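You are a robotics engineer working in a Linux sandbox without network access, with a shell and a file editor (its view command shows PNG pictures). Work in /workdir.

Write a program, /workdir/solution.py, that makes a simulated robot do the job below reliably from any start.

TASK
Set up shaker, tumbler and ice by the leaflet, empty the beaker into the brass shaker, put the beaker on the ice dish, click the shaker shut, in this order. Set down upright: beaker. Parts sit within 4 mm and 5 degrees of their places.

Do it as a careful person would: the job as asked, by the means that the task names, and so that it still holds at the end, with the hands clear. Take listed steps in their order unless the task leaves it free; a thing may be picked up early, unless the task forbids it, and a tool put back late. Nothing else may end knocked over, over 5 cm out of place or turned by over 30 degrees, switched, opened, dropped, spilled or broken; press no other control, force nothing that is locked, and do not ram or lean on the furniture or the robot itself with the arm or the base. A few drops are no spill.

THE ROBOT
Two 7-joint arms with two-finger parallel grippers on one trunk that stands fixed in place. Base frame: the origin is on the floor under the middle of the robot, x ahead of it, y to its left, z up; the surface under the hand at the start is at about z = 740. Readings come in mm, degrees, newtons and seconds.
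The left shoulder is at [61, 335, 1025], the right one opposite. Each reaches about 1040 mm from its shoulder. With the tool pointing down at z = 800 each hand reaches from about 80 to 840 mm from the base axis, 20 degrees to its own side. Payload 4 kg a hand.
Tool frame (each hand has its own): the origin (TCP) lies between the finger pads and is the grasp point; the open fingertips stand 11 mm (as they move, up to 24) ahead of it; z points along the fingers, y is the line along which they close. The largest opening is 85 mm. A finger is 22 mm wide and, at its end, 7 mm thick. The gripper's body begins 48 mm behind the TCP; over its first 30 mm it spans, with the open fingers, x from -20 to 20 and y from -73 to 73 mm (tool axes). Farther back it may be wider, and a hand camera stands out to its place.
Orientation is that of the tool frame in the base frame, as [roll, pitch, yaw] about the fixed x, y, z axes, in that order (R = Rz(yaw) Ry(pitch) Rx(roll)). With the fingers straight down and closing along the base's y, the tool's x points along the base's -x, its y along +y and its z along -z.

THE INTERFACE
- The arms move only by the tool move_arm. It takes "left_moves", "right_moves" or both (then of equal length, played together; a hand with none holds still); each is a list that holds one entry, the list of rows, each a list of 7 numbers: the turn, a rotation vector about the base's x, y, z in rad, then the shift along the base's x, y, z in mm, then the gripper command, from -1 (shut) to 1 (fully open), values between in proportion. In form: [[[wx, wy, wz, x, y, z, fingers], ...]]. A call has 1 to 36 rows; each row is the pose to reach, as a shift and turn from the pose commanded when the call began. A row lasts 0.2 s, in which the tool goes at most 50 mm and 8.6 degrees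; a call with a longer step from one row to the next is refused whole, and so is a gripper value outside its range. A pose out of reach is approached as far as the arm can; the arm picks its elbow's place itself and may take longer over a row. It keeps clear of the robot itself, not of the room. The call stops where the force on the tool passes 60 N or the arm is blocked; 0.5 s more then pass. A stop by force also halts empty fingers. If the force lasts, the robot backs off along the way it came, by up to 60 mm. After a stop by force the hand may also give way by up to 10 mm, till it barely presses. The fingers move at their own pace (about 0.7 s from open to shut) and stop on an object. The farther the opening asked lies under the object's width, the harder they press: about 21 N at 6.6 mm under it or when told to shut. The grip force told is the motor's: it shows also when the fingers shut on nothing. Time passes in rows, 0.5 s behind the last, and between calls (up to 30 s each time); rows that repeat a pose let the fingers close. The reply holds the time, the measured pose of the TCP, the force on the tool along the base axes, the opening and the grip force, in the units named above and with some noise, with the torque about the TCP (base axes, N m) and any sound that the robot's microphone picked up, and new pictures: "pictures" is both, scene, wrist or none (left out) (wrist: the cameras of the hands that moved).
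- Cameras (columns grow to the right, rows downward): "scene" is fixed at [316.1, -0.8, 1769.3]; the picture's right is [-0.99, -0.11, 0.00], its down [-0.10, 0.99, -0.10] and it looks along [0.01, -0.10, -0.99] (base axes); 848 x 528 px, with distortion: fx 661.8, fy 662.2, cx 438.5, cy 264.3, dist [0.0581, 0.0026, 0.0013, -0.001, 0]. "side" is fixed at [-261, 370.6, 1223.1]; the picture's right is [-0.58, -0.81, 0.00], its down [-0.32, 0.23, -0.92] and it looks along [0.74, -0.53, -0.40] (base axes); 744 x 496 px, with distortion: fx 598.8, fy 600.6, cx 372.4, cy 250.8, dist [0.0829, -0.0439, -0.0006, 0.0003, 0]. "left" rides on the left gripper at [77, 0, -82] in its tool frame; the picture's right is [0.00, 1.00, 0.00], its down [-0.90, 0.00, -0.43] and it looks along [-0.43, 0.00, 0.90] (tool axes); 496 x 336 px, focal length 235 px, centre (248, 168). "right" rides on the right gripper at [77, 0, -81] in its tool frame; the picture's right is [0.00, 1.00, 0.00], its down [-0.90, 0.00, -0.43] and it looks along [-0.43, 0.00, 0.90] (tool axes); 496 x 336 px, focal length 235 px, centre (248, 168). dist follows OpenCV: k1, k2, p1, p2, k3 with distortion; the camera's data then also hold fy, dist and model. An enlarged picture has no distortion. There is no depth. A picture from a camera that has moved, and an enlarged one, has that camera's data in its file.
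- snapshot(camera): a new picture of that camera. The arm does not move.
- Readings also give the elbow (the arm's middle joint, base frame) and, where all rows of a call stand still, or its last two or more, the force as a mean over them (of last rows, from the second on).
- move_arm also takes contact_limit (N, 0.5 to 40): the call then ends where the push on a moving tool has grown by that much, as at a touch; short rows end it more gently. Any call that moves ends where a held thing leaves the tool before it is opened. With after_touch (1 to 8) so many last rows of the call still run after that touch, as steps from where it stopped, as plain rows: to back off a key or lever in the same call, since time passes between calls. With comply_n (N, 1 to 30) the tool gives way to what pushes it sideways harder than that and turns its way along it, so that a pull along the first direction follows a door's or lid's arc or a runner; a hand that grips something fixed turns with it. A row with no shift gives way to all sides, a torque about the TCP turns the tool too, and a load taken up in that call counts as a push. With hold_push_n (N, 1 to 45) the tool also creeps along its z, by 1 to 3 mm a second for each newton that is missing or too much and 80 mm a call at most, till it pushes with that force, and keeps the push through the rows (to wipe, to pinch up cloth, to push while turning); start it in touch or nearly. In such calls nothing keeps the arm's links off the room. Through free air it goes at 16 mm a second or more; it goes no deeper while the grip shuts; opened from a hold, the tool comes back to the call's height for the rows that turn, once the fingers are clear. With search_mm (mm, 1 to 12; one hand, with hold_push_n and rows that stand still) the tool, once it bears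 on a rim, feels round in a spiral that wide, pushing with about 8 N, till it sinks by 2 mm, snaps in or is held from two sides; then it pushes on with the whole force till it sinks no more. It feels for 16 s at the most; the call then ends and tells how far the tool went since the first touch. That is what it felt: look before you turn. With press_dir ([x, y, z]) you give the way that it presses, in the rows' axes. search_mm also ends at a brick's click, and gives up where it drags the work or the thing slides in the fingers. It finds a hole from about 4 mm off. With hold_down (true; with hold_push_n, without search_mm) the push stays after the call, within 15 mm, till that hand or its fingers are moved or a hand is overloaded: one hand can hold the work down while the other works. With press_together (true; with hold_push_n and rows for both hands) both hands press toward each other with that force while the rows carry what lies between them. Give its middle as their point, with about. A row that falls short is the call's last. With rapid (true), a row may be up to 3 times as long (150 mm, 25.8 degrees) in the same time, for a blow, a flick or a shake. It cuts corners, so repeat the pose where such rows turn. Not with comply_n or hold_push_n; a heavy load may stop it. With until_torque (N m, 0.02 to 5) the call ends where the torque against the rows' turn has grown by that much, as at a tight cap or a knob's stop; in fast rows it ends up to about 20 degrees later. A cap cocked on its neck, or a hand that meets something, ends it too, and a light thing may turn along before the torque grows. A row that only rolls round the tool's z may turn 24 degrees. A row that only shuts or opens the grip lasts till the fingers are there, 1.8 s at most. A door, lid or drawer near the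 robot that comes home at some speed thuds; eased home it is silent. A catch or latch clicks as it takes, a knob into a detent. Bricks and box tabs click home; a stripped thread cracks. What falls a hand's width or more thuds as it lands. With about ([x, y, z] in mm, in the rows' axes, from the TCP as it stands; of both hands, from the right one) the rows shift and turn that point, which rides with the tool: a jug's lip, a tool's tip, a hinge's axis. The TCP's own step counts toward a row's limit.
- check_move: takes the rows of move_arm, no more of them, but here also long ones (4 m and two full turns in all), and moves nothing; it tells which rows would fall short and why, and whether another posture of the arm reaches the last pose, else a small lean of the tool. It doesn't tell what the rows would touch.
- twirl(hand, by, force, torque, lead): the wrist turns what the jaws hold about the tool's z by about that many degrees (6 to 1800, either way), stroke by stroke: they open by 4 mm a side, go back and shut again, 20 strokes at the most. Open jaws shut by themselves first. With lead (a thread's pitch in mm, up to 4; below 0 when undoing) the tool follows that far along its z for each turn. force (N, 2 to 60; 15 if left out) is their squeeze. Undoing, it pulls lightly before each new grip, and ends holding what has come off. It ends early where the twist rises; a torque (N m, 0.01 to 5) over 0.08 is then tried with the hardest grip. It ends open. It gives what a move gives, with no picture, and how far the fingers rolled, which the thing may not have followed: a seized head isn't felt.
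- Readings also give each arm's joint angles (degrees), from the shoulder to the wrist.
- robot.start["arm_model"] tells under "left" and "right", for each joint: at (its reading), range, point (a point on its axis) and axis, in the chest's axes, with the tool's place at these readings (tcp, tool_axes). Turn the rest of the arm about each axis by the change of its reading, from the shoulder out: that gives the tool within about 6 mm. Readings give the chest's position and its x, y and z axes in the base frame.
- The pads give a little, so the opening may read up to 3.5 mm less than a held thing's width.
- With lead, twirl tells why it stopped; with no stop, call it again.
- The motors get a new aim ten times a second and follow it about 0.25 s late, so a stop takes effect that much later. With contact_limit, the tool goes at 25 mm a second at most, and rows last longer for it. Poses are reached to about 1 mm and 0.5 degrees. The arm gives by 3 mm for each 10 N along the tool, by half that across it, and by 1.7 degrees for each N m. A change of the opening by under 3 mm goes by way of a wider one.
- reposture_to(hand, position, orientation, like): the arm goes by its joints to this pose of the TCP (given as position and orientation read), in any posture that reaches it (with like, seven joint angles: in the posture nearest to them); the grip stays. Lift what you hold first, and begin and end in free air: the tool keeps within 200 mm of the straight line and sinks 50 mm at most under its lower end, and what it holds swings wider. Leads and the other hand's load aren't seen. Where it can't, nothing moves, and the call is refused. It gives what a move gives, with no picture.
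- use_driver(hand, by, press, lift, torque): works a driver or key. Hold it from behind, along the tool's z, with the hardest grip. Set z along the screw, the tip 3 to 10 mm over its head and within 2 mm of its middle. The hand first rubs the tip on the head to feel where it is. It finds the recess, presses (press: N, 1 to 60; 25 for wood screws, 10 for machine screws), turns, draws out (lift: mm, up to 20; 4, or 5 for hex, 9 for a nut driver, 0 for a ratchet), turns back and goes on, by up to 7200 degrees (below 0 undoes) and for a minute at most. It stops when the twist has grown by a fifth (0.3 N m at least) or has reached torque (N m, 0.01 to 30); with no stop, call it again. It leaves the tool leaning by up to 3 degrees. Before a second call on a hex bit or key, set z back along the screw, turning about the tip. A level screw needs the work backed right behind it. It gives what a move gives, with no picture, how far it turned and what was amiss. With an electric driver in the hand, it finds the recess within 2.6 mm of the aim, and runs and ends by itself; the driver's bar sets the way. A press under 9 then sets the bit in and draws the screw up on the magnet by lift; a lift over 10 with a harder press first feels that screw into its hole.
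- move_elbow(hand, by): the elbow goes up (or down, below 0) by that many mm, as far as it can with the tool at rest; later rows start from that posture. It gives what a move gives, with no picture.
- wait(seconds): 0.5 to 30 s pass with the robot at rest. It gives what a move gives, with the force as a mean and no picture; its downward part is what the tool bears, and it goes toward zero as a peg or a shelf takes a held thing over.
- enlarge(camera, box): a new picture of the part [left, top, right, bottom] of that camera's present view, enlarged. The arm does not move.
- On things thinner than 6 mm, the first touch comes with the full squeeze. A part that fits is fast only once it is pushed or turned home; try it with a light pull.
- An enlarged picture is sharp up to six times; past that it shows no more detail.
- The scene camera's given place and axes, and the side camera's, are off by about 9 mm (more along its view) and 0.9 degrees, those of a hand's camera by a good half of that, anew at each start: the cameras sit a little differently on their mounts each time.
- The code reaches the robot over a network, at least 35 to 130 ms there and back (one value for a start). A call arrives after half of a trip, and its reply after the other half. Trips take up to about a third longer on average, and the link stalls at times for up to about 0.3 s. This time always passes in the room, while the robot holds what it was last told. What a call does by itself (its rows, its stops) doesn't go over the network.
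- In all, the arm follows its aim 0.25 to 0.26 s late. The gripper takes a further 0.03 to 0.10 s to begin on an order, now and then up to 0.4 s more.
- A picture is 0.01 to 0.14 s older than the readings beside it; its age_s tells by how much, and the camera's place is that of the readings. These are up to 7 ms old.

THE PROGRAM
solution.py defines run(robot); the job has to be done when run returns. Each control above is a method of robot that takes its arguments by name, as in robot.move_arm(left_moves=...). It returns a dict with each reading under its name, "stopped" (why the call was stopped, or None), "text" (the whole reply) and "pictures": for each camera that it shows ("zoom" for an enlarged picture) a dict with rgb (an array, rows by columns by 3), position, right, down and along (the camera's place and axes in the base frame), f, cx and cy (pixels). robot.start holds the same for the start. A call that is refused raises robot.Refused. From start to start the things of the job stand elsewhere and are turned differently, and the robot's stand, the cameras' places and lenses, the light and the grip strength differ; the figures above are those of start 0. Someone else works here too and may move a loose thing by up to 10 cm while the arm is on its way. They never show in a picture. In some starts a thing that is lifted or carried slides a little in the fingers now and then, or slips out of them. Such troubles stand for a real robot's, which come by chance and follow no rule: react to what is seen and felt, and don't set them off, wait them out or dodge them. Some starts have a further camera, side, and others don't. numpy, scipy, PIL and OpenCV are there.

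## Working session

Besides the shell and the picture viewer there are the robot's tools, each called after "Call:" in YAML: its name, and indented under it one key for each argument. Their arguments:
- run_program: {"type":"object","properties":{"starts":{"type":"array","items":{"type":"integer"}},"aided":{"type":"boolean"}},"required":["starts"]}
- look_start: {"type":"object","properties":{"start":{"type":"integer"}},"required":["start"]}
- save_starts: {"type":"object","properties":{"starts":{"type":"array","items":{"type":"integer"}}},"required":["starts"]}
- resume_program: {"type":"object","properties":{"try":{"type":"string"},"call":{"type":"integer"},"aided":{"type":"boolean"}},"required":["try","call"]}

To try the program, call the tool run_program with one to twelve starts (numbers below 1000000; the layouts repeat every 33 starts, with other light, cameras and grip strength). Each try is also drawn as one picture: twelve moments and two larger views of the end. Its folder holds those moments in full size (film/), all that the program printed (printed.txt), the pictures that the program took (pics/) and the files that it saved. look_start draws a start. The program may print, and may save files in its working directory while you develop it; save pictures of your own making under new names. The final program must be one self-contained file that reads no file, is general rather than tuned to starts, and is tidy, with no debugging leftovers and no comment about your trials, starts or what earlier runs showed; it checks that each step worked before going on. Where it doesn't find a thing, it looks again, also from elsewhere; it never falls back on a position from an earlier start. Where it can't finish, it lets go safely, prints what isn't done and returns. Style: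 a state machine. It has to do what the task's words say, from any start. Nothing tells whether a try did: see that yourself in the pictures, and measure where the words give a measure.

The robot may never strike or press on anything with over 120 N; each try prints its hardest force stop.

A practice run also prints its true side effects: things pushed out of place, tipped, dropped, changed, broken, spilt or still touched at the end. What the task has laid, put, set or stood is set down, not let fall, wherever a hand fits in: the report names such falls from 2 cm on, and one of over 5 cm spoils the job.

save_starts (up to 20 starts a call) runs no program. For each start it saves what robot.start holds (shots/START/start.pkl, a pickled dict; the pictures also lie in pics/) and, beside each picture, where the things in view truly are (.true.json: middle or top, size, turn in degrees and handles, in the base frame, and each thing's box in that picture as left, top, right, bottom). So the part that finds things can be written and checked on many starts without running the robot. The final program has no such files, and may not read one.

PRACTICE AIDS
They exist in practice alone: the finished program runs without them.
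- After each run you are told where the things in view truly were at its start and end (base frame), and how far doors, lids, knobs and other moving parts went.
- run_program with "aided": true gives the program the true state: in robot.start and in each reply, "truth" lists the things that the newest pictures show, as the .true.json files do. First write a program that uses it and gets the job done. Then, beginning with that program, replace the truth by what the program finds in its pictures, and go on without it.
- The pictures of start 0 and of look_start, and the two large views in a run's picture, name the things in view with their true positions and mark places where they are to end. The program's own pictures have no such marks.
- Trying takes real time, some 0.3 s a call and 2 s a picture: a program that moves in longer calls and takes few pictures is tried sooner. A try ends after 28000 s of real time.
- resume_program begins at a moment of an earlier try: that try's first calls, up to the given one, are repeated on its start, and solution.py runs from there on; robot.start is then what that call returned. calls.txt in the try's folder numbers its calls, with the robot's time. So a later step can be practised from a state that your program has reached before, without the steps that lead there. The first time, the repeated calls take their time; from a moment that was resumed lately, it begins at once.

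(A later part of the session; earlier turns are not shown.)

```bash
cd /workdir && cat src/00_head.py src/10_arm.py
```

```text
"""Sets up a cocktail shaker by its leaflet, fills it from the beaker and clicks it shut.

Lengths are in mm, angles in degrees, forces in N; places are in the robot's base frame.
"""
from copy import copy
from itertools import islice, product

import cv2
import numpy as np
from scipy.spatial.transform import Rotation

UP = np.array([0.0, 0.0, 1.0])
HANDS = ("left", "right")
TABLE = 740.0
FULL_OPENING = 85.0
WRIST = 310.0


class Trouble(Exception):
    """A step did not work out."""


# ---------------------------------------------------------------- geometry

def unit(v):
    v = np.asarray(v, float)
    return v / np.maximum(np.linalg.norm(v, axis=-1, keepdims=True), 1e-12)


def level(azimuth):
    """The level unit vector at this azimuth."""
    a = np.radians(azimuth)
    return np.array([np.cos(a), np.sin(a), 0.0])


def azimuth_of(v):
    return float(np.degrees(np.arctan2(v[1], v[0])))


def angle_between(a, b):
    return float(np.degrees(np.arccos(np.clip(unit(a) @ unit(b), -1, 1))))


def wrap(angle, period=360.0):
    return (angle + period / 2) % period - period / 2


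def turn(axis, angle):
    return Rotation.from_rotvec(unit(axis) * np.radians(angle)).as_matrix()


def rotvec(R):
    return Rotation.from_matrix(R).as_rotvec()


def swing(a, b):
    """The least turn that takes direction a to direction b."""
    axis = np.cross(a, b)
    if np.linalg.norm(axis) < 1e-9:
        return np.eye(3) if np.dot(a, b) > 0 else turn(np.cross(a, [0.3, 0.5, 0.8]), 180)
    return turn(axis, angle_between(a, b))


class Pose:
    """A place p and an orientation R."""

    def __init__(self, p=(0, 0, 0), R=None):
        self.p = np.array(p, float)
        self.R = np.eye(3) if R is None else np.array(R, float)

    def __matmul__(self, other):
        return Pose(self.p + self.R @ other.p, self.R @ other.R)

    def __call__(self, points):
        return np.asarray(points, float) @ self.R.T + self.p

    def local(self, points):
        return (np.asarray(points, float) - self.p) @ self.R

    def inverse(self):
        return Pose(-self.R.T @ self.p, self.R.T)

    def shifted(self, by):
        return Pose(self.p + by, self.R)

    def at_height(self, z):
        return Pose([self.p[0], self.p[1], z], self.R)

    def turned(self, R, about):
        return Pose(about + R @ (self.p - about), R @ self.R)

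    def towards(self, other, part):
        step = Rotation.from_rotvec(part * rotvec(other.R @ self.R.T)).as_matrix()
        return Pose(self.p + part * (other.p - self.p), step @ self.R)

    def gap(self, other):
        """Distance and angle to the other pose."""
        angle = np.degrees(np.linalg.norm(rotvec(other.R @ self.R.T)))
        return float(np.linalg.norm(other.p - self.p)), float(angle)

    @property
    def axis(self):
        return self.R[:, 2]

    @property
    def tilt(self):
        return angle_between(self.axis, UP)

    @property
    def yaw(self):
        return azimuth_of(self.R[:, 0])


def tool_axes(heading, lean=0.0):
    """Fingers down with the camera on the heading's side; lean swings them out that way."""
    h, t = level(heading), np.radians(lean)
    x, z = h * np.cos(t) + UP * np.sin(t), h * np.sin(t) - UP * np.cos(t)
    return np.column_stack([x, np.cross(z, x), z])


# ---------------------------------------------------------------- the arms

class Kinematics:
    """One arm's joints, worked out for many postures at once."""

    EASY = np.array([0.0, 15.0, 0.0, 85.0, 0.0, 80.0, 0.0])

    def __init__(self, model, chest):
        self.at = np.array(model["at"], float)
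        self.low, self.high = np.array(model["range"], float).T
        self.points = np.array(model["point"], float) + chest
        self.axes = unit(model["axis"])
        self.tcp = np.array(model["tcp"], float) + chest
        self.tool = np.array(model["tool_axes"], float).T
        self.cross = np.array([np.cross(np.eye(3), a) for a in self.axes])
        self.shoulder = self.points[1]

    def forward(self, q):
        """Tool places, tool axes, joint points and joint axes."""
        d = np.radians(q - self.at)
        R, t = np.tile(np.eye(3), (len(q), 1, 1)), np.zeros((len(q), 3))
        points, axes = [], []
        for i, K in enumerate(self.cross):
            points.append(R @ self.points[i] + t)
            axes.append(R @ self.axes[i])
            s, c = np.sin(d[:, i, None, None]), np.cos(d[:, i, None, None])
            R = R @ (np.eye(3) + s * K + (1 - c) * (K @ K))
            t = points[-1] - R @ self.points[i]
        return R @ self.tcp + t, R @ self.tool, np.stack(points, 1), np.stack(axes, 1)

    def solve(self, q, p, R, rounds):
        """Postures near q for the tool poses (p, R), and by how much they miss."""
        middle, half = (self.high + self.low) / 2, (self.high - self.low) / 2
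        for k in range(rounds + 1):
            tcp, tool, points, axes = self.forward(q)
            twist = Rotation.from_matrix(R @ tool.transpose(0, 2, 1)).as_rotvec()
            error = np.hstack([(p - tcp) / 300, twist])
            if k == rounds:
                return q, 300 * np.linalg.norm(error, axis=1)
            lever = np.cross(axes, tcp[:, None] - points) / 300
            J = np.concatenate([lever, axes], 2).transpose(0, 2, 1)
            Jt = J.transpose(0, 2, 1)
            pull = -0.4 * ((q - middle) / half) ** 5
            pull[:, :3] += np.cross(axes[:, :3], points[:, 3:4] - points[:, :3])[:, :, 2] / 3000
            rest = error - (J @ pull[:, :, None])[:, :, 0]
            step = pull + (Jt @ np.linalg.solve(J @ Jt + 4e-4 * np.eye(6), rest[:, :, None]))[:, :, 0]
            step /= np.maximum(1, np.abs(step).max(1, keepdims=True) / 0.35)
            q = np.clip(q + np.degrees(step), self.low, self.high)

    def margin(self, q, miss):
        """Degrees left to the nearest joint's end; below zero where the pose is missed."""
        room = np.minimum(q - self.low, self.high - q)
        room[:, 3] = np.minimum(q[:, 3] - 14, 2 * (self.high[3] - q[:, 3]))
        room[:, 5] = np.minimum(room[:, 5], np.abs(q[:, 5]) + 3)
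        return np.where(miss < 6, room.min(1), -miss)

    def follow(self, q, paths):
        """Runs along equally long lists of poses; gives last postures and least margins."""
        q = np.broadcast_to(q, (len(paths), 7)).astype(float)
        least = np.full(len(paths), np.inf)
        p0, R0 = self.forward(q)[:2]
        for k in range(len(paths[0])):
            p1, R1 = np.array([a[k].p for a in paths]), np.array([a[k].R for a in paths])
            twist = Rotation.from_matrix(R1 @ R0.transpose(0, 2, 1)).as_rotvec()
            far = max(np.linalg.norm(p1 - p0, axis=1).max() / 80, np.linalg.norm(twist, axis=1).max() / 0.3)
            steps = int(far) + 1
            for part in np.arange(1, steps + 1) / steps:
                R = Rotation.from_rotvec(part * twist).as_matrix() @ R0
                q, miss = self.solve(q, p0 + part * (p1 - p0), R, 4)
                least = np.minimum(least, self.margin(q, miss))
            p0, R0 = p1, R1
        return q, least

    def easy_postures(self, poses):
        """For each pose the posture with the elbow up and the joints unwound, and its margin."""
        p, R = np.array([a.p for a in poses]), np.array([a.R for a in poses])
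        q = np.tile(self.EASY, (len(poses), 1))
        out = p - WRIST * R[:, :, 2] - self.shoulder
        q[:, 0] = np.clip(np.degrees(np.arctan2(out[:, 1], out[:, 0])), -110, 110) * self.axes[0, 2]
        q, miss = self.solve(q, p, R, 30)
        return q, self.margin(q, miss)


class Arm:
    """Moves one arm through poses given in the base frame."""

    def __init__(self, link, side):
        self.link, self.side = link, side
        self.sign = 1 if side == "left" else -1
        start = link.robot.start
        self.kinematics = Kinematics(start["arm_model"][side], np.array(start["chest position"], float))
        self.aim = self.pose
        self.opening = FULL_OPENING

    def read(self, name):
        return np.array(self.link.reply[f"{self.side}_{name}"], float)

    @property
    def pose(self):
        R = Rotation.from_euler("xyz", self.read("orientation"), degrees=True).as_matrix()
        return Pose(self.read("position"), R)

    @property
    def joints(self):
        return self.read("joint angles")

    @property
    def width(self):
        return float(self.read("grip_width"))

    @property
    def force(self):
        return self.read("wrist_force")

    def outward(self, point):
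        """The azimuth at which the point lies from the shoulder."""
        return azimuth_of(point - self.kinematics.shoulder)

    def allowing_for_sag(self, pose):
        """What to aim at so that the tool gets to the pose, going by how it misses its present aim."""
        return Pose(pose.p + self.aim.p - self.pose.p, self.aim.R @ self.pose.R.T @ pose.R)

    def rows(self, poses):
        fingers = float(np.clip(2 * self.opening / FULL_OPENING - 1, -1, 1))
        rows = [[*map(float, rotvec(a.R @ self.aim.R.T)), *map(float, a.p - self.aim.p), fingers] for a in poses]
        return {f"{self.side}_moves": [rows]}

    def reaches(self, poses):
        """Whether the robot itself finds all these poses in reach, one after the other."""
        return "every row is in reach" in self.link.call("check_move", **self.rows(poses))["text"]

    def play(self, poses, **options):
        """One call with a row for each pose; tells why it stopped, if it did."""
        stopped = self.link.call("move_arm", **self.rows(poses), **options)["stopped"]
        distance, angle = self.pose.gap(poses[-1])
        if distance > (20 if "contact_limit" in options else 8) or angle > 4:
            stopped = stopped or "the arm fell short"
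        self.aim = self.pose if stopped else poses[-1]
        return stopped

    def move(self, *way, speed=220.0, spin=40.0, gently=False, rest=0, **options):
        """Goes along straight lines through the poses; gently, it eases in and out."""
        corners = [self.aim, *way]
        gaps = np.array([a.gap(b) for a, b in zip(corners, corners[1:])])
        times = np.concatenate([[0], np.cumsum(np.maximum(gaps[:, 0] / speed, gaps[:, 1] / spin) + 1e-6)])
        count = int(np.ceil(times[-1] / 0.2)) + (3 if gently else 0)
        pace = np.ones(count)
        if gently:
            pace = np.minimum(1, np.minimum(np.arange(1, count + 1), np.arange(count, 0, -1)) / 4)
        poses = []
        for t in times[-1] * np.cumsum(pace) / pace.sum():
            k = min(np.searchsorted(times, t), len(way)) - 1
            poses.append(corners[k].towards(corners[k + 1], min(1, (t - times[k]) / (times[k + 1] - times[k]))))
        poses += [way[-1]] * rest
        for first in range(0, len(poses), 36):
            stopped = self.play(poses[first:first + 36], **options)
            if stopped:
                return stopped
        return None

    def set_fingers(self, opening):
        self.opening = opening
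        self.play([self.aim])

    def reposture(self, pose, like):
        angles = Rotation.from_matrix(pose.R).as_euler("xyz", degrees=True)
        try:
            self.link.call("reposture_to", hand=self.side, position=pose.p.tolist(),
                           orientation=angles.tolist(), like=[float(a) for a in like])
        except self.link.robot.Refused:
            return False
        self.aim = self.pose
        return self.pose.gap(pose)[0] < 10


class Link:
    """Calls the robot, keeps its newest readings and counts the clicks it hears."""

    def __init__(self, robot):
        self.robot, self.reply, self.clicks = robot, robot.start, 0

    def call(self, name, **arguments):
        reply = getattr(self.robot, name)(**arguments)
        self.reply = {**self.reply, **reply}
        sounds = [line for line in reply.get("text", "").splitlines() if "heard" in line]
        self.clicks += any("snap" in line or "click" in line for line in sounds)
        return reply
```

```bash
cd /workdir && cat src/60_hand.py
```

```text
# ---------------------------------------------------------------- a hand with its camera

class Hand:
    """Moves clear of the scene's things, looks at them, and plans how to take them and set them down."""

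    def __init__(self, link, side, scene):
        self.arm, self.scene = Arm(link, side), scene
        self.mount = Pose()
        self.first_view = self.view(link.robot.start["pictures"][side], 7)
        self.camera = self.arm.pose.inverse() @ self.first_view.told
        self.held, self.parked, self.tangled = None, False, False

    # moving

    @property
    def body(self):
        return Body(HOLDS[self.held.kind].width if self.held else self.arm.opening, self.held)

    @property
    def holds(self):
        return self.held is not None and self.arm.width > HOLDS[self.held.kind].width - 9

    def move(self, *way, **options):
        """Moves; gives whether a touch that was asked for ended the move. Any other stop is trouble."""
        stopped = self.arm.move(*way, **options)
        if self.held and not self.holds:
            raise Trouble(f"the {self.held.kind} slipped out of the fingers")
        if stopped and not ("contact_limit" in options and "force" in stopped):
            self.tangled = True
            raise Trouble(stopped)
        return bool(stopped)

    def way_to(self, goal, slack=np.inf, room=22):
        """A clear way that the arm can follow, to end within slack of its easiest posture; or None."""
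        kinematics, fits = self.arm.kinematics, []
        easy = kinematics.easy_postures([goal])[0][0]
        for long_way in (False, True):
            way = route(self.body, self.arm.aim, goal, self.scene.others(), long_way, room)
            if way:
                (posture,), (margin,) = kinematics.follow(self.arm.joints, [way])
                off = np.abs(posture - easy)
                off[[0, 2]] *= min(1, abs(posture[1]) / 20)
                if margin > 2 and off.max() < slack:
                    fits.append((off.max() + 60 * long_way, way))
        return next((way for _, way in sorted(fits, key=lambda fit: fit[0]) if self.arm.reaches(way)), None)

    def aloft(self, azimuth, heading):
        """A pose with the fingers down, high above the things and at an easy distance from the shoulder."""
        azimuth = self.arm.sign * np.clip(self.arm.sign * azimuth, -45, 70)
        return Pose(self.arm.kinematics.shoulder + 420 * level(azimuth), tool_axes(heading)).at_height(TABLE + 305)

    def untangle(self, goal):
        """Goes by the joints, high above the things, into the posture that suits the goal."""
        arm, kinematics = self.arm, self.arm.kinematics
        here, there = (self.aloft(arm.outward(backed_off(pose, WRIST).p), heading_of(pose)) for pose in (arm.aim, goal))
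        arm.move(raised(arm.aim, TABLE + 230), here)
        if arm.pose.p[2] < TABLE + 270:
            arm.move(raised(arm.aim, TABLE + 305))
        if arm.pose.p[2] < TABLE + 240 and self.body.gaps(crossing(arm.aim, here, 20), self.scene.others()).min() > 8:
            arm.move(here)
        if arm.pose.p[2] < TABLE + 240:
            raise Trouble("the arm cannot rise")
        like = kinematics.follow(kinematics.easy_postures([goal])[0], [[there]])[0]
        place, axes = kinematics.forward(like)[:2]
        if not arm.reposture(Pose(place[0], axes[0]), like[0]):
            for pose in (here, there):
                arm.reposture(pose, kinematics.easy_postures([pose])[0][0])
        self.tangled = False

    def travel(self, goal):
        """Goes to a pose over the things; the beaker is kept upright, and carried gently while it is full."""
        beaker = self.held is not None and self.held.kind == "beaker"
        full = beaker and self.scene.beaker_full
        way = self.way_to(goal) if beaker else None if self.tangled else self.way_to(goal, 75)
        self.parked = False
        if way is None and not full:
            self.untangle(goal)
            way = self.way_to(goal)
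        way = way or self.way_to(goal, room=8)
        if way is None:
            raise Trouble("there is no clear way")
        self.move(*way, **({"speed": 110, "spin": 25} if full else {}), gently=self.held is not None, rest=1)

    def park(self):
        if not self.parked:
            self.travel(self.aloft(42 * self.arm.sign, 42 * self.arm.sign))
            self.parked = True

    # looking

    def view(self, picture, margin=2.5):
        view = View(picture, self.mount)
        view.hidden = finger_mask(view, self.arm.pose, self.arm.width, margin)
        return view

    def enlarged(self, left, top, width, height):
        box = [int(left), int(top), int(left + width), int(top + height)]
        return self.arm.link.call("enlarge", camera=self.arm.side, box=box)["pictures"]["zoom"]

    def wide_picture(self):
        """All that the camera sees, put together from four enlarged quarters."""
        height, width = np.array(self.first_view.rgb.shape[:2]) // 2
        tiles = [[self.enlarged(x, y, width, height) for x in (0, width)] for y in (0, height)]
        return dict(tiles[0][0], rgb=np.vstack([np.hstack([tile["rgb"] for tile in row]) for row in tiles]))

    def close_view(self, point, radius):
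        """An enlarged view of the ball round a point."""
        lens, full = self.first_view, np.array(self.first_view.rgb.shape[1::-1], float)
        seen = (self.arm.pose @ self.camera @ self.mount).local(point)
        depth = max(seen[2], 40)
        size = full * np.clip(2 * lens.f * radius / depth / full[1], 0.2, 1)
        corner = np.clip(lens.centre + lens.f * seen[:2] / depth - size / 2, 0, full - size)
        return self.view(self.enlarged(*corner, *size))

    def look_from(self, target, heading, lean, distance):
        """Brings the camera as near to that viewpoint as is comfortable."""
        choices = []
        for more_lean, farther, turned in product((0, -8, 8, 16, -16, 28), (0, -40, 40, 90), (0, -25, 25, -60, 60)):
            R = tool_axes(heading + turned, lean + more_lean)
            eye = target - (distance + farther) * R @ unit([-0.2, 0, 1])
            choices.append((abs(more_lean) / 8 + abs(farther) / 64 + abs(turned) / 24, Pose(eye - R @ self.camera.p, R)))
        costs, poses = zip(*choices)
        tight = self.body.gaps(poses, self.scene.others()).min(1) < 25
        costs = np.array(costs) + np.where(tight, np.inf, 0.5 * effort(self.arm, poses))
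        if not np.isfinite(costs.min()):
            raise Trouble("there is no place to look from")
        self.travel(poses[int(costs.argmin())])

    def look_round(self, target, viewpoints, radius=None):
        """Views of a place from (heading, lean, distance), with headings counted from the arm's own way out.

        A viewpoint that cannot be reached is left out, as long as there is another one.
        """
        views = []
        for k, (heading, lean, distance) in enumerate(viewpoints):
            try:
                self.look_from(target, self.arm.outward(target) + heading * self.arm.sign, lean, distance)
            except Trouble:
                if not views and k == len(viewpoints) - 1:
                    raise
            else:
                views.append(self.close_view(target, radius) if radius else self.view(self.wide_picture(), 7))
        return views

    def calibrate(self, views, rough):
        """Sets the camera's mount right by views of the stand; gives the stand's pose."""
        fits = []
        for pose, yaw in product((guess_stand(views)[1], rough), (0, 180)):
            self.mount.p, self.mount.R = np.zeros(3), np.eye(3)
            fits.append((*fit_mount(SHAPES["stand"], pose @ about_z(yaw), views), self.mount.p, self.mount.R))
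        pose, score, self.mount.p, self.mount.R = max(fits, key=lambda fit: fit[1])
        if score < 0.4:
            raise Trouble("the stand is not seen well")
        return pose

    def recognise(self, thing, others):
        """The thing as seen from here, with a low score if it is no longer about where it was."""
        views = [self.close_view(thing.centre, min(thing.size, 100) + 14)]
        seen = Thing(thing.kind, *fit_pose(thing.shape, thing.pose, views, 5, opaque(others), LEVEL))
        seen.score *= 1 if thing.shape.clear else looks_right(seen, views)
        return seen

    def fit_held(self, view, sway):
        """The held thing where the view shows it; it may have slid on the pads, and swayed by some degrees."""
        held, fits = self.held, [Thing(self.held.kind, self.held.pose, 0.0)]
        down = unit(-self.arm.pose.R[2] * [1, 0, 1])
        pads = np.array([(x, 0, fingertip(self.arm.width) - z) for x in (-10, 0, 10) for z in range(0, 40, 5)])
        for sunk, aside in product(range(-6, 31, 6), range(-12, 13, 6)):
            guess = held.pose.shifted(sunk * down + aside * np.cross(down, [0, 1, 0]))
            fit = Thing(held.kind, *fit_pose(CLOSE_SHAPES[held.kind], guess, [view], 5, freedom=[4, 2, 4, 0.01, sway, 0.01]))
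            if fit.distance(pads).min() < 0:
                fits.append(fit)
        return max(fits, key=lambda fit: fit.score - 0.0015 * np.linalg.norm(fit.centre - held.centre))

    def look_at_held(self):
        """Measures how the thing sits in the fingers; gives the view, whose camera is in the tool frame.

        The pads keep a cube square. Reflections hide a small sway of the tumbler, so only a plain one is believed.
        """
        held, tool = self.held, self.arm.pose
        view = self.close_view(tool(held.centre), held.size + 8)
        view.told = tool.inverse() @ view.told
        seen = self.fit_held(view, 0.01 if held.kind == "cube" else 5)
        if held.kind == "tumbler":
            steady = self.fit_held(view, 0.01)
            seen = seen if seen.pose.gap(held.pose)[1] > 4.5 and seen.score > steady.score + 0.04 else steady
        self.held = seen if seen.score > 0.33 else Thing(held.kind, held.pose, 0.0)
        return view

    def look_past_held(self, base, spot):
        """The base that the held thing is over, as this hand sees it round the spot."""
        views = [self.close_view(spot, min(base.shape.radius, 90) + 12)]
        hiding = opaque([Thing(self.held.kind, self.arm.pose @ self.held.pose)])
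        seen = Thing(base.kind, *fit_pose(base.shape, base.pose, views, 4, hiding, LEVEL_UNTURNED))
        return seen if seen.score > 0.33 and seen.pose.gap(base.pose)[0] < 4 else Thing(base.kind, base.pose, seen.score)

    # planning

    def rate(self, poses, hold, things, lift):
        """The cost of opening or closing the hand at each pose, and of coming and going there."""
        wide, shut = Body(hold.opening), Body(hold.width)
        costs = wide.crowding(poses, things) + shut.crowding(poses, things)
        for distance in (0.4 * STAND_OFF, STAND_OFF):
            costs += wide.crowding([backed_off(pose, distance) for pose in poses], things) / 2
        for stage in (poses, [backed_off(pose) for pose in poses], [pose.shifted(lift * UP) for pose in poses]):
            free = np.flatnonzero(np.isfinite(costs))
            if len(free):
                costs[free] += effort(self.arm, [stage[k] for k in free]) / 3
        return costs

    def ways_to_take(self, name, target):
        """Grips for the thing, in its own frame, with what each costs, setting it down at the target included."""
        thing, ways = self.scene[name], []
        hold = HOLDS[thing.kind]
        for grip, cost in hold.grips:
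            grips = [about_z(yaw) @ grip for yaw in hold.yaws]
            picks = [thing.pose @ grip for grip in grips]
            places = [target.tool(grip.inverse(), hold.width) for grip in grips]
            taking = self.rate(picks, hold, self.scene.others(name), 70)
            setting = self.rate(places, hold, self.scene.others(name, *target.entered), target.lift)
            for pick, grip, first in zip(picks, grips, taking):
                turns = np.array([pick.gap(place)[1] for place in places]) / 120
                ways.append((cost + first + (setting + turns).min(), grip))
        return [way for way in ways if np.isfinite(way[0])]

    def yaw_to_set_down(self, target):
        """How the held thing is best turned about its axis when it is set down at the target."""
        hold = HOLDS[self.held.kind]
        places = [target.tool(self.held.pose @ about_z(yaw), hold.width).shifted(4 * UP) for yaw in hold.yaws]
        costs = self.rate(places, hold, self.scene.others(*target.entered), target.lift)
        costs += np.array([self.arm.aim.gap(place)[1] for place in places]) / 120
        if not np.isfinite(costs.min()):
            raise Trouble(f"there is no room to set the {self.held.kind} down")
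        return hold.yaws[int(costs.argmin())]

    def ways_to_pour(self, held, start, joints):
        """Ways to pour a beaker held like that into the shaker, as the arguments of pouring_way, the easiest first."""
        shaker, bare, choices = self.scene["shaker"], Body(HOLDS["beaker"].width), []
        own = heading_of(held.pose.inverse())
        for aside in (0, -30, 30, -55, 55, -75, 75, -90, 90):
            clear = (gap for gap in range(14, 48, 4)
                     if bare.gaps(pouring_way(shaker, held, -own, aside, gap), [shaker]).min() > 8)
            choices += [(heading - own, heading + aside, gap) for gap in islice(clear, 1) for heading in range(0, 360, 15)]
        ways = [pouring_way(shaker, held, *choice) for choice in choices]
        costs = np.array([gap / 8 + start.gap(way[0])[1] / 90 for (_, _, gap), way in zip(choices, ways)])
        start = raised(start, ways[0][0].p[2])
        postures, margins = self.arm.kinematics.follow(joints, [crossing(start, way[0], 4) + way for way in ways])
        costs += strain(self.arm, [way[-1] for way in ways], postures, margins)
        laden, others = Body(HOLDS["beaker"].width, held), self.scene.others("shaker", "beaker")
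        for k in np.flatnonzero(np.isfinite(costs)):
            gap = laden.gaps(ways[k], others).min()
            costs[k] += 20 / gap if gap > 7 else np.inf
        return [choices[k] for k in np.argsort(costs) if np.isfinite(costs[k])]

    def could_pour(self, grip):
        pick = self.scene["beaker"].pose @ grip
        joints = self.arm.kinematics.easy_postures([pick])[0][0]
        return len(self.ways_to_pour(Thing("beaker", grip.inverse()), pick, joints)) > 2


class Target:
    """Where a thing is to be set down, and how far above that its foot may meet a rim.

    A cube is let go where the fingertips get no deeper into the vessel, at the height deepest.
    """

    def __init__(self, pose, rim=5.0, deepest=-np.inf, entered=()):
        self.pose, self.rim, self.deepest, self.entered = pose, rim, deepest, entered
        self.lift = rim + 40

    def tool(self, held, width):
        """The tool's pose at letting go of a thing that has the pose held in the tool frame."""
        return raised(self.pose @ held.inverse(), self.deepest + fingertip(width))
```

```bash
cd /workdir && head -c 29000 src/70_job.py
```

```text
# ---------------------------------------------------------------- the job

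class Step:
    """Putting a thing of some kind on or in a base; steps of one stage may be done in any order.

    The seat is where its foot belongs in the base's frame, and rim how far above that the foot may catch.
    The fingertips go at most depth below a vessel's rim. A part that clicks home is pushed with up to push.
    A stacked cube glances off the lower one unless it is held quite level.
    """

    def __init__(self, stage, words, kind, base, seat, rim, depth=None, push=0.0, stacked=False):
        self.stage, self.words, self.kind, self.base, self.seat = stage, words, kind, base, Pose(seat)
        self.rim, self.depth, self.push, self.stacked = rim, depth, push, stacked


STEPS = (
    Step(1, "the shaker in the large well", "shaker", "stand", [Stand.WELLS["shaker"][0], 0, Stand.FLOOR], 12),
    Step(1, "the tumbler in the small well", "tumbler", "stand", [Stand.WELLS["tumbler"][0], 0, Stand.FLOOR], 12),
    Step(2, "the first cube in the shaker", "cube", "shaker", [0, 0, 3.5], 63, depth=35),
    Step(3, "the second cube in the shaker", "cube", "shaker", [0, 0, 40.5], 63, depth=35, stacked=True),
    Step(4, "the third cube in the tumbler", "cube", "tumbler", [0, 0, 8], 25, depth=0),
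    Step(5, "the ice dish lying level", "dish", "board", [0, 0, 0], 5),
    Step(6, "the beaker emptied into the shaker and stood on the dish", "beaker", "dish", [0, 0, Dish.FLOOR], 5),
    Step(7, "the strainer in the shaker", "strainer", "shaker", [0, 0, 110.5], 8),
    Step(8, "the lid clicked on", "lid", "shaker", [0, 0, 109], 9, push=19),
    Step(9, "the cap clicked on", "cap", "lid", [0, 0, 40], 18, push=13),
)
CUBES = ("cube 1", "cube 2", "cube 3")
NAMES = ("leaflet", "dish", "shaker", "beaker", "lid", "strainer", "tumbler", "cap") + CUBES
TRIES = 8
ICE_PLAY = 9.0
FINGER_REACH = 70.0

# By how much a held thing stands farther out towards the camera than its outline makes it seem.
SEEN_SHORT = {"cube": 0.7, "strainer": 0.4, "lid": 0.7}

# Where to try after landing on a rim, as distance and direction from the hand's heading.
NUDGES = [size * level(a) for size, a in [(0, 0), *product((1.6, 3.2), (0, 180)), *product((1.6, 3), (60, 240, 120, 300)),
                                          (4.8, 0), (4.8, 180)]]

# Viewpoints are (heading, lean, distance). Those over the table come after a place,
# given from the stand and out to the hand's own side.
OVER_THE_TABLE = (((20, 310), 80, 15, 390), ((-50, 220), 0, 0, 390), ((100, 260), 0, 25, 400))
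OVER_IT_AGAIN = (((-90, 340), 30, 10, 340), ((130, 340), 60, 25, 340), ((130, 110), -20, 25, 340), ((-90, 110), -40, 20, 340))
ROUND_THE_STAND = ((-80, 42, 300), (0, 32, 300), (80, 15, 300))
ROUND_A_PLACE = ((70, 0, 280), (0, 35, 280), (-70, 30, 280))
FROM_ABOVE = ((0, 11.3, 240),)
FROM_TWO_SIDES = ((40, 32, 230), (-40, 32, 230))


def level_gap(a, b):
    return float(np.linalg.norm((a - b)[:2]))


class Job:
    """The state machine: each state is a method that returns the next state."""

    def __init__(self, robot):
        self.link, self.scene = Link(robot), Scene()
        self.left, self.right = (Hand(self.link, side, self.scene) for side in HANDS)
        self.hand = self.right
        self.steps, self.placed = list(STEPS), []
        self.views, self.region, self.last_seen = [], None, None
        self.tries = self.looks = self.misses = self.slides = self.clicks_before = 0
        self.name = self.grip = self.target = self.yaw = self.origin = None
        self.setting_aside = self.seated = False

    def run(self):
        state = self.survey
        while state:
            try:
                state = state()
            except (Trouble, self.link.robot.Refused) as trouble:
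                last_resort = {self.give_up: self.finish, self.finish: None}
                state = last_resort.get(state, self.retry(trouble, self.recover))

    def retry(self, why, state):
        """That state, as long as there are tries left for the step."""
        print(f"Trouble: {why}")
        self.tries += 1
        return state if self.tries < TRIES else self.give_up

    @property
    def step(self):
        return self.steps[0]

    @property
    def clicked(self):
        return self.step.push > 0 and self.link.clicks > self.clicks_before

    def use(self, hand):
        """Makes it the working hand, with the other one out of its way."""
        (self.right if hand is self.left else self.left).park()
        self.hand = hand
        return hand

    def nearer_hand(self, point):
        return self.use(self.left if point[1] > self.scene["stand"].pose.p[1] else self.right)

    # finding the things

    def set_stand(self, pose):
        """The board lies under the stand; till all things are found, room is left for them round it."""
        self.scene.things.update(stand=Thing("stand", pose), board=Thing("board", pose.at_height(TABLE)))
        self.scene.things["unseen"] = Thing("unseen", pose.at_height(TABLE))

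    def over_the_table(self, hand, viewpoints):
        views, middle = [], self.scene["stand"].pose.p
        for (ahead, out), heading, lean, distance in viewpoints:
            hand.look_from(middle + [ahead, out * hand.arm.sign, 10], heading * hand.arm.sign, lean, distance)
            views.append(hand.view(hand.wide_picture(), 7))
        return views

    def survey(self):
        """Looks over the table with each hand, and sets each hand's camera right by the stand."""
        known, self.views = self.views + [self.left.first_view, self.right.first_view], []
        self.set_stand(max((guess_stand([view]) for view in known), key=lambda guess: guess[0])[1])
        self.scene.things["leaflet"] = Thing("leaflet", Pose(self.scene["board"].pose.p + [200, 0, 0]))
        for hand in (self.right, self.left):
            self.use(hand)
            views = self.over_the_table(hand, OVER_THE_TABLE)
            views += hand.look_round(self.scene["stand"].centre, ROUND_THE_STAND)
            self.views += views
            self.set_stand(hand.calibrate(views, self.scene["stand"].pose))
        del self.scene.things["leaflet"]
        self.region = (self.scene["stand"].pose.p + [50, 0, 0], np.array([290, 480]))
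        return self.take_stock

    def take_stock(self):
        """Finds in the newest views whatever is missing."""
        things, search = self.scene.things, Search(self.views, *self.region)
        things.pop("unseen", None)
        missing = [name for name in NAMES if name not in things]
        for kind in dict.fromkeys(map(kind_of, missing)):
            names = [name for name in missing if kind_of(name) == kind]
            if kind == "cube" and "dish" in things and self.looks == 0:
                search = Search(self.views, things["dish"].centre, 200)
            lost = self.name in names and self.last_seen is not None
            hints = [self.last_seen, Pose(self.last_seen.p), self.origin or self.last_seen] if lost else []
            found = search.find(kind, self.scene.others(), hints)
            if lost and kind != "cube" and level_gap(self.last_seen.p, self.target.pose.p) < 60:
                found = sorted(found + [self.seen_at_target(self.views)], key=lambda thing: -thing.score)
            sure = (0.15 if kind == "leaflet" else 0.36) * (1 - 0.08 * self.looks)
            things.update((name, thing) for name, thing in zip(names, found) if thing.score > sure)
        if any(name not in things for name in NAMES):
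            return self.look_again
        self.looks, self.last_seen = 0, None
        return self.choose if self.target else self.examine_ice

    def seen_at_target(self, views):
        """The thing in hand as it may lie on its target, out of true."""
        kind = kind_of(self.name)
        pose, hiding = self.target.pose.shifted(5 * UP), opaque(self.scene.others(self.name, *self.placed))
        for reach in (14, 4):
            pose, score = fit_pose(SHAPES[kind], pose, views, reach, hiding)
        seen = Thing(kind, pose)
        seen.score = score * looks_right(seen, views)
        return seen

    def look_again(self):
        """Takes new views: first round the place where a lost thing was, then over the whole table."""
        self.looks += 1
        if self.looks > 4:
            print("Not found:", ", ".join(name for name in NAMES if name not in self.scene.things))
            return self.give_up
        self.set_stand(self.scene["stand"].pose)
        if self.last_seen is not None and self.looks == 1:
            place = np.append(self.last_seen.p[:2], np.clip(self.last_seen.p[2], TABLE + 25, TABLE + 80))
            self.views, self.region = self.nearer_hand(place).look_round(place, ROUND_A_PLACE), (place, 190)
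            self.forget_what_has_moved(place)
            return self.take_stock
        viewpoints = OVER_THE_TABLE if self.looks == 3 else OVER_IT_AGAIN
        for hand in (self.hand, self.right if self.hand is self.left else self.left):
            self.views = self.views[-9:] + self.over_the_table(self.use(hand), viewpoints)
        self.region = (self.scene["stand"].pose.p + [50, 0, 0], np.array([290, 540]))
        return self.take_stock

    def forget_what_has_moved(self, place):
        """What has moved one thing may have moved its neighbours."""
        for name in self.loose("leaflet"):
            thing = self.scene[name]
            if level_gap(thing.centre, place) < 130:
                seen = fit_resting(thing.kind, thing.pose, self.views, 4, self.scene.others(name, "unseen"))
                if seen.score < 0.55 * min(thing.score, 0.6):
                    del self.scene.things[name]

    def examine_ice(self):
        """The clear cubes get a closer look."""
        centres = np.array([self.scene[name].centre for name in CUBES])
        middle = centres.mean(0)
        radius = np.linalg.norm(centres - middle, axis=1).max() + 30
        views = self.nearer_hand(middle).look_round(middle, ROUND_A_PLACE, radius) + self.views
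        for name in CUBES:
            self.scene.things[name] = fit_resting("cube", self.scene[name].pose, views, 7, self.scene.others(name))
        return self.choose

    def loose(self, *but):
        """The names of the things that are on the table and not yet at their places."""
        return [name for name in NAMES if name in self.scene.things and name not in (*self.placed, *but)]

    def lose(self, pose):
        """Goes to look for the thing in hand, round the pose where it last was."""
        self.scene.things.pop(self.name, None)
        self.last_seen, self.seated = pose, False
        return self.look_again

    # one step: choose, approach, grasp, (pour,) carry, let down, (press,) release, check, (push home)

    def target_for(self, step):
        base = self.scene[step.base]
        if step.kind == "dish":
            dish = self.scene["dish"].pose
            steady = dish.tilt < 3 and stays_level(SHAPES["dish"], dish, self.scene.others("dish"), 12)
            return Target(dish if steady else self.scene.free_place("dish", dish, 42, 4) or dish)
        if step.depth is None:
            return Target(base.pose @ step.seat, step.rim)
        inside = [name for name in self.placed if name in CUBES]
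        return Target(base.pose @ step.seat, step.rim, base.pose.p[2] + base.shape.height - step.depth, [step.base] + inside)

    def choose_grip(self, names):
        """Chooses one of the things, the hand and the grip; after a failure, chance has a say in it."""
        per_degree = 0.6 if self.step.stacked else -0.4
        ways = [(cost + 0.5 * (hand is not self.hand) + per_degree * self.scene[name].pose.tilt, name, hand, grip)
                for name in names for hand in (self.left, self.right) for cost, grip in hand.ways_to_take(name, self.target)]
        chance = np.random.default_rng(self.tries).uniform(0, 1.5 * max(0, self.tries - 1), len(ways))
        for k in np.argsort([way[0] for way in ways] + chance)[:30]:
            _, name, hand, grip = ways[k]
            if not self.to_be_poured(name) or hand.could_pour(grip):
                self.name, self.grip = name, grip
                self.use(hand)
                return True
        return False

    def to_be_poured(self, name):
        return name == "beaker" and self.scene.beaker_full and not self.setting_aside

    def choose(self):
        """Chooses the next step, and how to take its thing."""
        if not self.steps:
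            return self.finish
        self.name, self.setting_aside, self.seated = None, False, False
        for step in [step for step in self.steps if step.stage == self.step.stage]:
            self.steps.insert(0, self.steps.pop(self.steps.index(step)))
            self.target = self.target_for(step)
            if step.kind == "dish" and (self.target.pose is self.scene["dish"].pose or self.tries > 3):
                self.name, self.target, self.seated = "dish", Target(self.scene["dish"].pose), True
                return self.check
            if self.choose_grip([name for name in self.loose() if kind_of(name) == step.kind]):
                return self.approach
        return self.retry(f"there is no room to handle the {self.step.kind}", self.make_room)

    def make_room(self):
        """Sets aside the loose thing that is nearest to the step's thing or to its target; failing that, the thing itself."""
        own = next(name for name in self.loose() if kind_of(name) == self.step.kind)
        crowded = np.vstack([pose(SHAPES[self.step.kind].skin()) for pose in (self.scene[own].pose, self.target.pose)])
        gaps = {name: self.scene[name].distance(crowded).min() for name in self.loose("leaflet", "dish", own)}
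        self.setting_aside = True
        for name in sorted((name for name in gaps if gaps[name] < 50), key=gaps.get) + [own]:
            place = self.scene.free_place(name, self.scene[name].pose, 240, 55)
            if place and (place.gap(self.scene[name].pose)[0] > 10 or self.scene[name].pose.tilt > 6):
                self.target = Target(place)
                if self.choose_grip([name]):
                    return self.approach
        self.name = own
        return self.lose(self.scene[own].pose)

    def approach(self):
        """Goes over the thing, then nearer, and makes sure each time that it is still there."""
        hand, thing = self.hand, self.scene[self.name]
        hand.arm.opening = HOLDS[thing.kind].opening
        hover = backed_off(thing.pose @ self.grip)
        overhead = raised(hover, thing.centre[2] + thing.size + 35)
        stages = (overhead, hover) if overhead.p[2] > hover.p[2] + 10 and effort(hand.arm, [overhead])[0] < 15 else (hover,)
        for go, pose in zip((hand.travel, hand.move), stages):
            go(pose)
            seen = hand.recognise(thing, self.scene.others(self.name))
            if seen.score < 0.28:
                return self.retry(f"the {self.name} is not where it was", self.lose(thing.pose))
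        self.scene.things[self.name] = seen
        return self.choose if seen.pose.gap(thing.pose)[0] > 5 else self.grasp

    def grasp(self):
        hand, arm, thing = self.hand, self.hand.arm, self.scene[self.name]
        pick = arm.allowing_for_sag(thing.pose @ self.grip)
        hand.move(backed_off(pick, STAND_OFF - 12), speed=60)
        if hand.move(pick, contact_limit=3) and arm.pose.gap(pick)[0] > 3:
            raise Trouble(f"the hand met something on the way to the {self.name}")
        arm.set_fingers(0)
        if abs(arm.width - HOLDS[thing.kind].width) > 5:
            raise Trouble(f"the fingers do not hold the {self.name} as they should")
        self.origin, self.misses = self.scene.things.pop(self.name).pose, 0
        hand.held = Thing(thing.kind, between_pads(arm.pose.inverse() @ thing.pose, self.grip.inverse()))
        if hand.move(arm.aim.shifted(25 * UP), contact_limit=14):
            self.target, self.setting_aside, self.seated = Target(self.origin), True, True
            hand.move(pick, contact_limit=3)
            raise Trouble(f"the {self.name} is stuck")
        return self.pour if self.to_be_poured(self.name) else self.carry

    def pour(self):
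        hand, arm, shaker = self.hand, self.hand.arm, self.scene["shaker"]
        self.measure_held()
        for choice in hand.ways_to_pour(hand.held, arm.aim, arm.joints)[:15]:
            way = pouring_way(shaker, hand.held, *choice)
            if arm.reaches(crossing(raised(arm.aim, way[0].p[2]), way[0], 4) + way):
                break
        else:
            raise Trouble("there is no way to pour from this grip")
        hand.travel(way[0])
        self.measure_held()
        way = pouring_way(shaker, hand.held, *choice)
        if not arm.reaches(way):
            raise Trouble("the arm cannot pour from here")
        try:
            hand.move(*way[:len(TIPS_BEFORE)], speed=80, spin=15, gently=True)
            stopped = arm.play(pouring_way(shaker, hand.held, *choice, TIPS_POURING)) or arm.play(way[-1:] * 10)
            if stopped:
                raise Trouble(stopped)
        finally:
            reached = int(np.argmin([arm.pose.gap(pose)[1] for pose in way]))
            hand.move(*way[reached::-1], speed=120, spin=25, gently=True)
        if holds_drink(hand.look_at_held(), hand.held):
            raise Trouble("there is still drink in the beaker")
        self.scene.beaker_full = False
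        return self.carry

    def setting_pose(self):
        held = self.hand.held
        return self.target.tool(held.pose @ about_z(self.yaw), HOLDS[held.kind].width)

    def measure_held(self):
        """Looks how the thing sits in the fingers; one that is not seen there is good only for setting aside."""
        view = self.hand.look_at_held()
        if not self.hand.held.score and not self.setting_aside:
            raise Trouble(f"the {self.name} does not sit in the fingers as it should")
        return view

    def carry(self):
        """Brings the thing over its target, and measures both from there."""
        hand, step, things = self.hand, self.step, self.scene.things
        self.measure_held()
        self.yaw = hand.yaw_to_set_down(self.target)
        hand.travel(self.setting_pose().shifted(self.target.lift * UP))
        self.measure_held()
        if not self.setting_aside and step.base != "board":
            mouth = self.target.pose.at_height(things[step.base].pose.p[2] + 0.8 * things[step.base].shape.height)
            base = hand.look_past_held(things[step.base], mouth.p)
            if step.base != "dish":
                things[step.base] = base
            elif base.score < 0.15 and self.tries < 2:
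                del things["dish"]
                raise Trouble("the dish is not where it was")
            self.target = self.target_for(step)
        return self.let_down

    def let_down(self):
        """Lowers the thing till it touches; where it lands on a rim, it tries again a little to one side."""
        hand, arm, target = self.hand, self.hand.arm, self.target
        place = self.setting_pose()
        nudge = NUDGES[self.misses] - [SEEN_SHORT.get(hand.held.kind, 0), 0, 0]
        place = place.shifted(turn(UP, heading_of(place)) @ nudge)
        last = ((6, 25), (0, 10)) if target.entered else ((-8, 6), (-40, 12))
        for height, speed in ((target.rim + 13, 25), (target.rim + 4, 15), *last):
            if hand.move(arm.allowing_for_sag(place).shifted(height * UP), speed=speed, spin=10, contact_limit=2.5):
                break
        above = arm.pose.p[2] - place.p[2]
        if above < (15 if target.entered else 5.5) or self.setting_aside and self.misses:
            self.seated = True
            return self.press if self.step.push and not self.setting_aside else self.release
        self.misses += 1
        if target.entered or self.misses == len(NUDGES):
            raise Trouble(f"the {self.name} catches on something above its place")
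        hand.move(arm.aim.shifted(12 * UP), speed=40, rest=1)
        self.measure_held()
        return self.let_down

    def press(self):
        """Pushes the held part down till it clicks."""
        hand, arm = self.hand, self.hand.arm
        if not self.clicked:
            hand.move(arm.aim.shifted(-18 * UP), speed=5, contact_limit=self.step.push)
            hand.move(arm.pose)
        return self.release

    def release(self):
        hand, arm, target = self.hand, self.hand.arm, self.target
        kind, hand.held = hand.held.kind, None
        self.scene.things[self.name] = Thing(kind, target.pose)
        arm.set_fingers(HOLDS[kind].width + 5 if target.entered else HOLDS[kind].opening)
        hand.move(backed_off(arm.aim), speed=70, rest=1)
        return self.lose(target.pose) if self.setting_aside else self.check

    def check(self):
        """Looks whether the thing is at its place."""
        hand, target = self.hand, self.target
        thing = self.scene.things[self.name] = Thing(self.step.kind, target.pose)
        hand.arm.opening = FULL_OPENING
        if target.entered:
            return self.check_ice
        with_dish = "dish" in (self.step.kind, self.step.base)
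        views = hand.look_round(thing.centre, FROM_TWO_SIDES, 125 if with_dish else thing.size + 10)
        hiding = opaque(self.scene.others(self.name, *self.placed))
        flat, score = fit_pose(thing.shape, target.pose, views, 5, hiding, LEVEL)
        free = fit_pose(thing.shape, flat, views, 3, hiding)[0]
        there = score > 0.25 and flat.gap(target.pose)[0] < 4 and angle_between(free.axis, target.pose.axis) < 5
        if there:
            thing.pose, thing.score = flat, score
        if there and with_dish and self.tries < 3:
            there = self.measure_dish(views) and level_gap(thing.pose.p, self.scene["dish"].pose.p) < 3.2
        if not there and not self.clicked:
            return self.retry(f"the {self.name} is not at its place", self.lose(target.pose))
        return self.push_home if self.step.push and not self.clicked else self.next_step

    def measure_dish(self, views):
        """Gives whether the views show the dish about where it was; if not, it has to be found anew."""
        dish, bare = self.scene["dish"], [view.warmth_only() for view in views]
        dish.pose, score = fit_pose(DishByWarmth(190, 78, 9), dish.pose, bare, 5, opaque(self.scene.others()), LEVEL)
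        if score * looks_right(dish, views) < 0.2:
            del self.scene.things["dish"]
        return "dish" in self.scene.things

    def check_ice(self):
        """Looks down into the vessel and measures the cube against its rim."""
        cube, vessel = self.scene[self.name], self.scene[self.step.base]
        mouth = vessel.pose(vessel.shape.height * UP)
        views = self.hand.look_round(cube.centre, FROM_ABOVE, cube.size + 10)
        guesses = [cube.pose @ Pose([x, y, 0], turn(UP, yaw))
                   for x, y, yaw in product(range(-10, 11, 5), range(-10, 11, 5), range(-36, 37, 18))]
        pose, score = max((fit_pose(CubeFromAbove(37, 37, 37), guess, views, 4, freedom=LEVEL) for guess in guesses),
                          key=lambda fit: fit[1])
        if score < 0.33:
            return self.retry(f"the {self.name} is not at its place", self.lose(cube.pose))
        wide = self.hand.close_view(mouth, vessel.shape.radius + 8)
        rim, rim_score = fit_pose(CLOSE_SHAPES[vessel.kind], vessel.pose, [wide], 4, freedom=LEVEL_UNTURNED)
        cube.pose = pose.shifted((vessel.pose.p - rim.p) * (rim_score > 0.33))
        return self.centre_ice if mouth[2] - cube.centre[2] < FINGER_REACH else self.next_step

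    def centre_ice(self):
        """Slides the vessel's cubes to its axis by the upper one; a skewed pair is first squared up at the wall."""
        hand, arm, middle = self.hand, self.hand.arm, self.target.pose.p
        upper = self.scene[self.name]
        lower = next(self.scene[name] for name in self.placed if name in CUBES) if self.step.stacked else upper
        low, high = ((cube.pose.p - middle) * [1, 1, 0] for cube in (lower, upper))
        if max(np.linalg.norm(low), np.linalg.norm(high)) < 2.6 or self.slides == 2:
            return self.next_step
        self.slides += 1
        skewed = np.linalg.norm(high - low) > 3.5
        side = max((level(lower.pose.yaw + a) for a in range(0, 360, 90)), key=lambda side: side @ (low - high))
        ends = [ICE_PLAY * side, np.zeros(3)] if skewed else [(high - low) / 2]
        arm.opening = 0
        top = Pose(middle + high / 3 + (upper.shape.height + fingertip(0)) * UP, tool_axes(heading_of(arm.aim)))
        hand.travel(top.shifted(70 * UP))
        hand.move(arm.allowing_for_sag(top).shifted(6 * UP), contact_limit=3)
        hand.move(arm.aim.shifted(-10 * UP), speed=5, contact_limit=2)
        start = arm.pose.p - high
        for end in ends:
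            arm.move(arm.aim.shifted((start + end - arm.pose.p) * [1, 1, 0]), speed=5, hold_push_n=2.5)
        lower.pose = lower.pose.shifted(-low if skewed else ends[0] - high)
        hand.move(arm.aim.shifted(8 * UP), speed=15)
        hand.move(arm.aim.shifted(70 * UP), speed=70)
        return self.check

    def push_home(self):
        """Presses on the part's top with the fingertips."""
        hand, arm, thing = self.hand, self.hand.arm, self.scene[self.name]
        arm.opening = 32 if thing.kind == "lid" else 12
        top = Pose(thing.pose.p + (thing.shape.height + fingertip(arm.opening)) * UP, tool_axes(arm.outward(thing.centre)))
        hand.travel(top.shifted(30 * UP))
        hand.move(arm.allowing_for_sag(top).shifted(-16 * UP), speed=6, contact_limit=32)
        arm.move(top.shifted(50 * UP), speed=70)
        return self.check if self.clicked else self.retry(f"the {self.name} does not click", self.lose(thing.pose))

    def next_step(self):
        print("Done:", self.steps.pop(0).words)
        self.placed.append(self.name)
        self.name, self.origin, self.clicks_before = None, None, self.link.clicks
        self.tries = self.slides = 0
        return self.choose

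    # when something went wrong, and the end

    def recover(self):
        """Gets the hand clear, and goes on from wherever the thing is now."""
        hand, arm = self.hand, self.hand.arm
        if self.region is None:
            return self.survey
        if hand.holds:
            if self.seated:
                return self.release
            arm.move(raised(arm.aim, min(arm.aim.p[2] + 40, TABLE + 240)), speed=60)
            return self.set_aside
        if hand.held:
            self.scene.things[self.name], hand.held = Thing(hand.held.kind, arm.pose @ hand.held.pose), None
        if arm.opening < 1 and arm.width > 3:
            arm.set_fingers(arm.width + 16)
        if arm.pose.p[2] < TABLE + 200:
            arm.move(backed_off(arm.aim), speed=70)
        arm.opening = FULL_OPENING
        if self.name not in self.scene.things:
            return self.look_again
        thing = self.scene[self.name]
        in_vessel = self.target.entered and level_gap(thing.centre, self.target.pose.p) < 25
        return self.check if (self.seated or in_vessel or self.clicked) and not self.setting_aside else self.lose(thing.pose)

    def set_aside(self):
        """Heads for a free, level place, to take the thing anew from there."""
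        place = self.scene.free_place(self.name, self.origin, 150, 30)
        self.target, self.setting_aside, self.misses = Target(place or self.origin), True, 0
        return self.carry

    def give_up(self):
        """Sets down what is held, at a free place or else right below, and lets go."""
        hand, arm = self.hand, self.hand.arm
        try:
            if hand.holds and not self.seated:
                for state in (self.set_aside, self.carry, self.let_down):
                    state()
        except (Trouble, self.link.robot.Refused) as trouble:
            print(f"Trouble: {trouble}")
        if hand.holds and not self.seated:
            arm.move(arm.aim.at_height(TABLE), speed=25, contact_limit=4)
        if arm.opening < 1:
            hand.held = None
            arm.set_fingers(arm.width + 16)
            arm.move(backed_off(arm.aim), speed=70)
        return self.finish

    def finish(self):
        for hand in (self.hand, self.left, self.right):
            try:
                hand.park()
            except (Trouble, self.link.robot.Refused):
                hand.arm.move(raised(hand.arm.aim, TABLE + 300))
        print("Not done: " + "; ".join(step.words for step in self.steps) if self.steps else "The job is done.")


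def run(robot):
    Job(robot).run()
```

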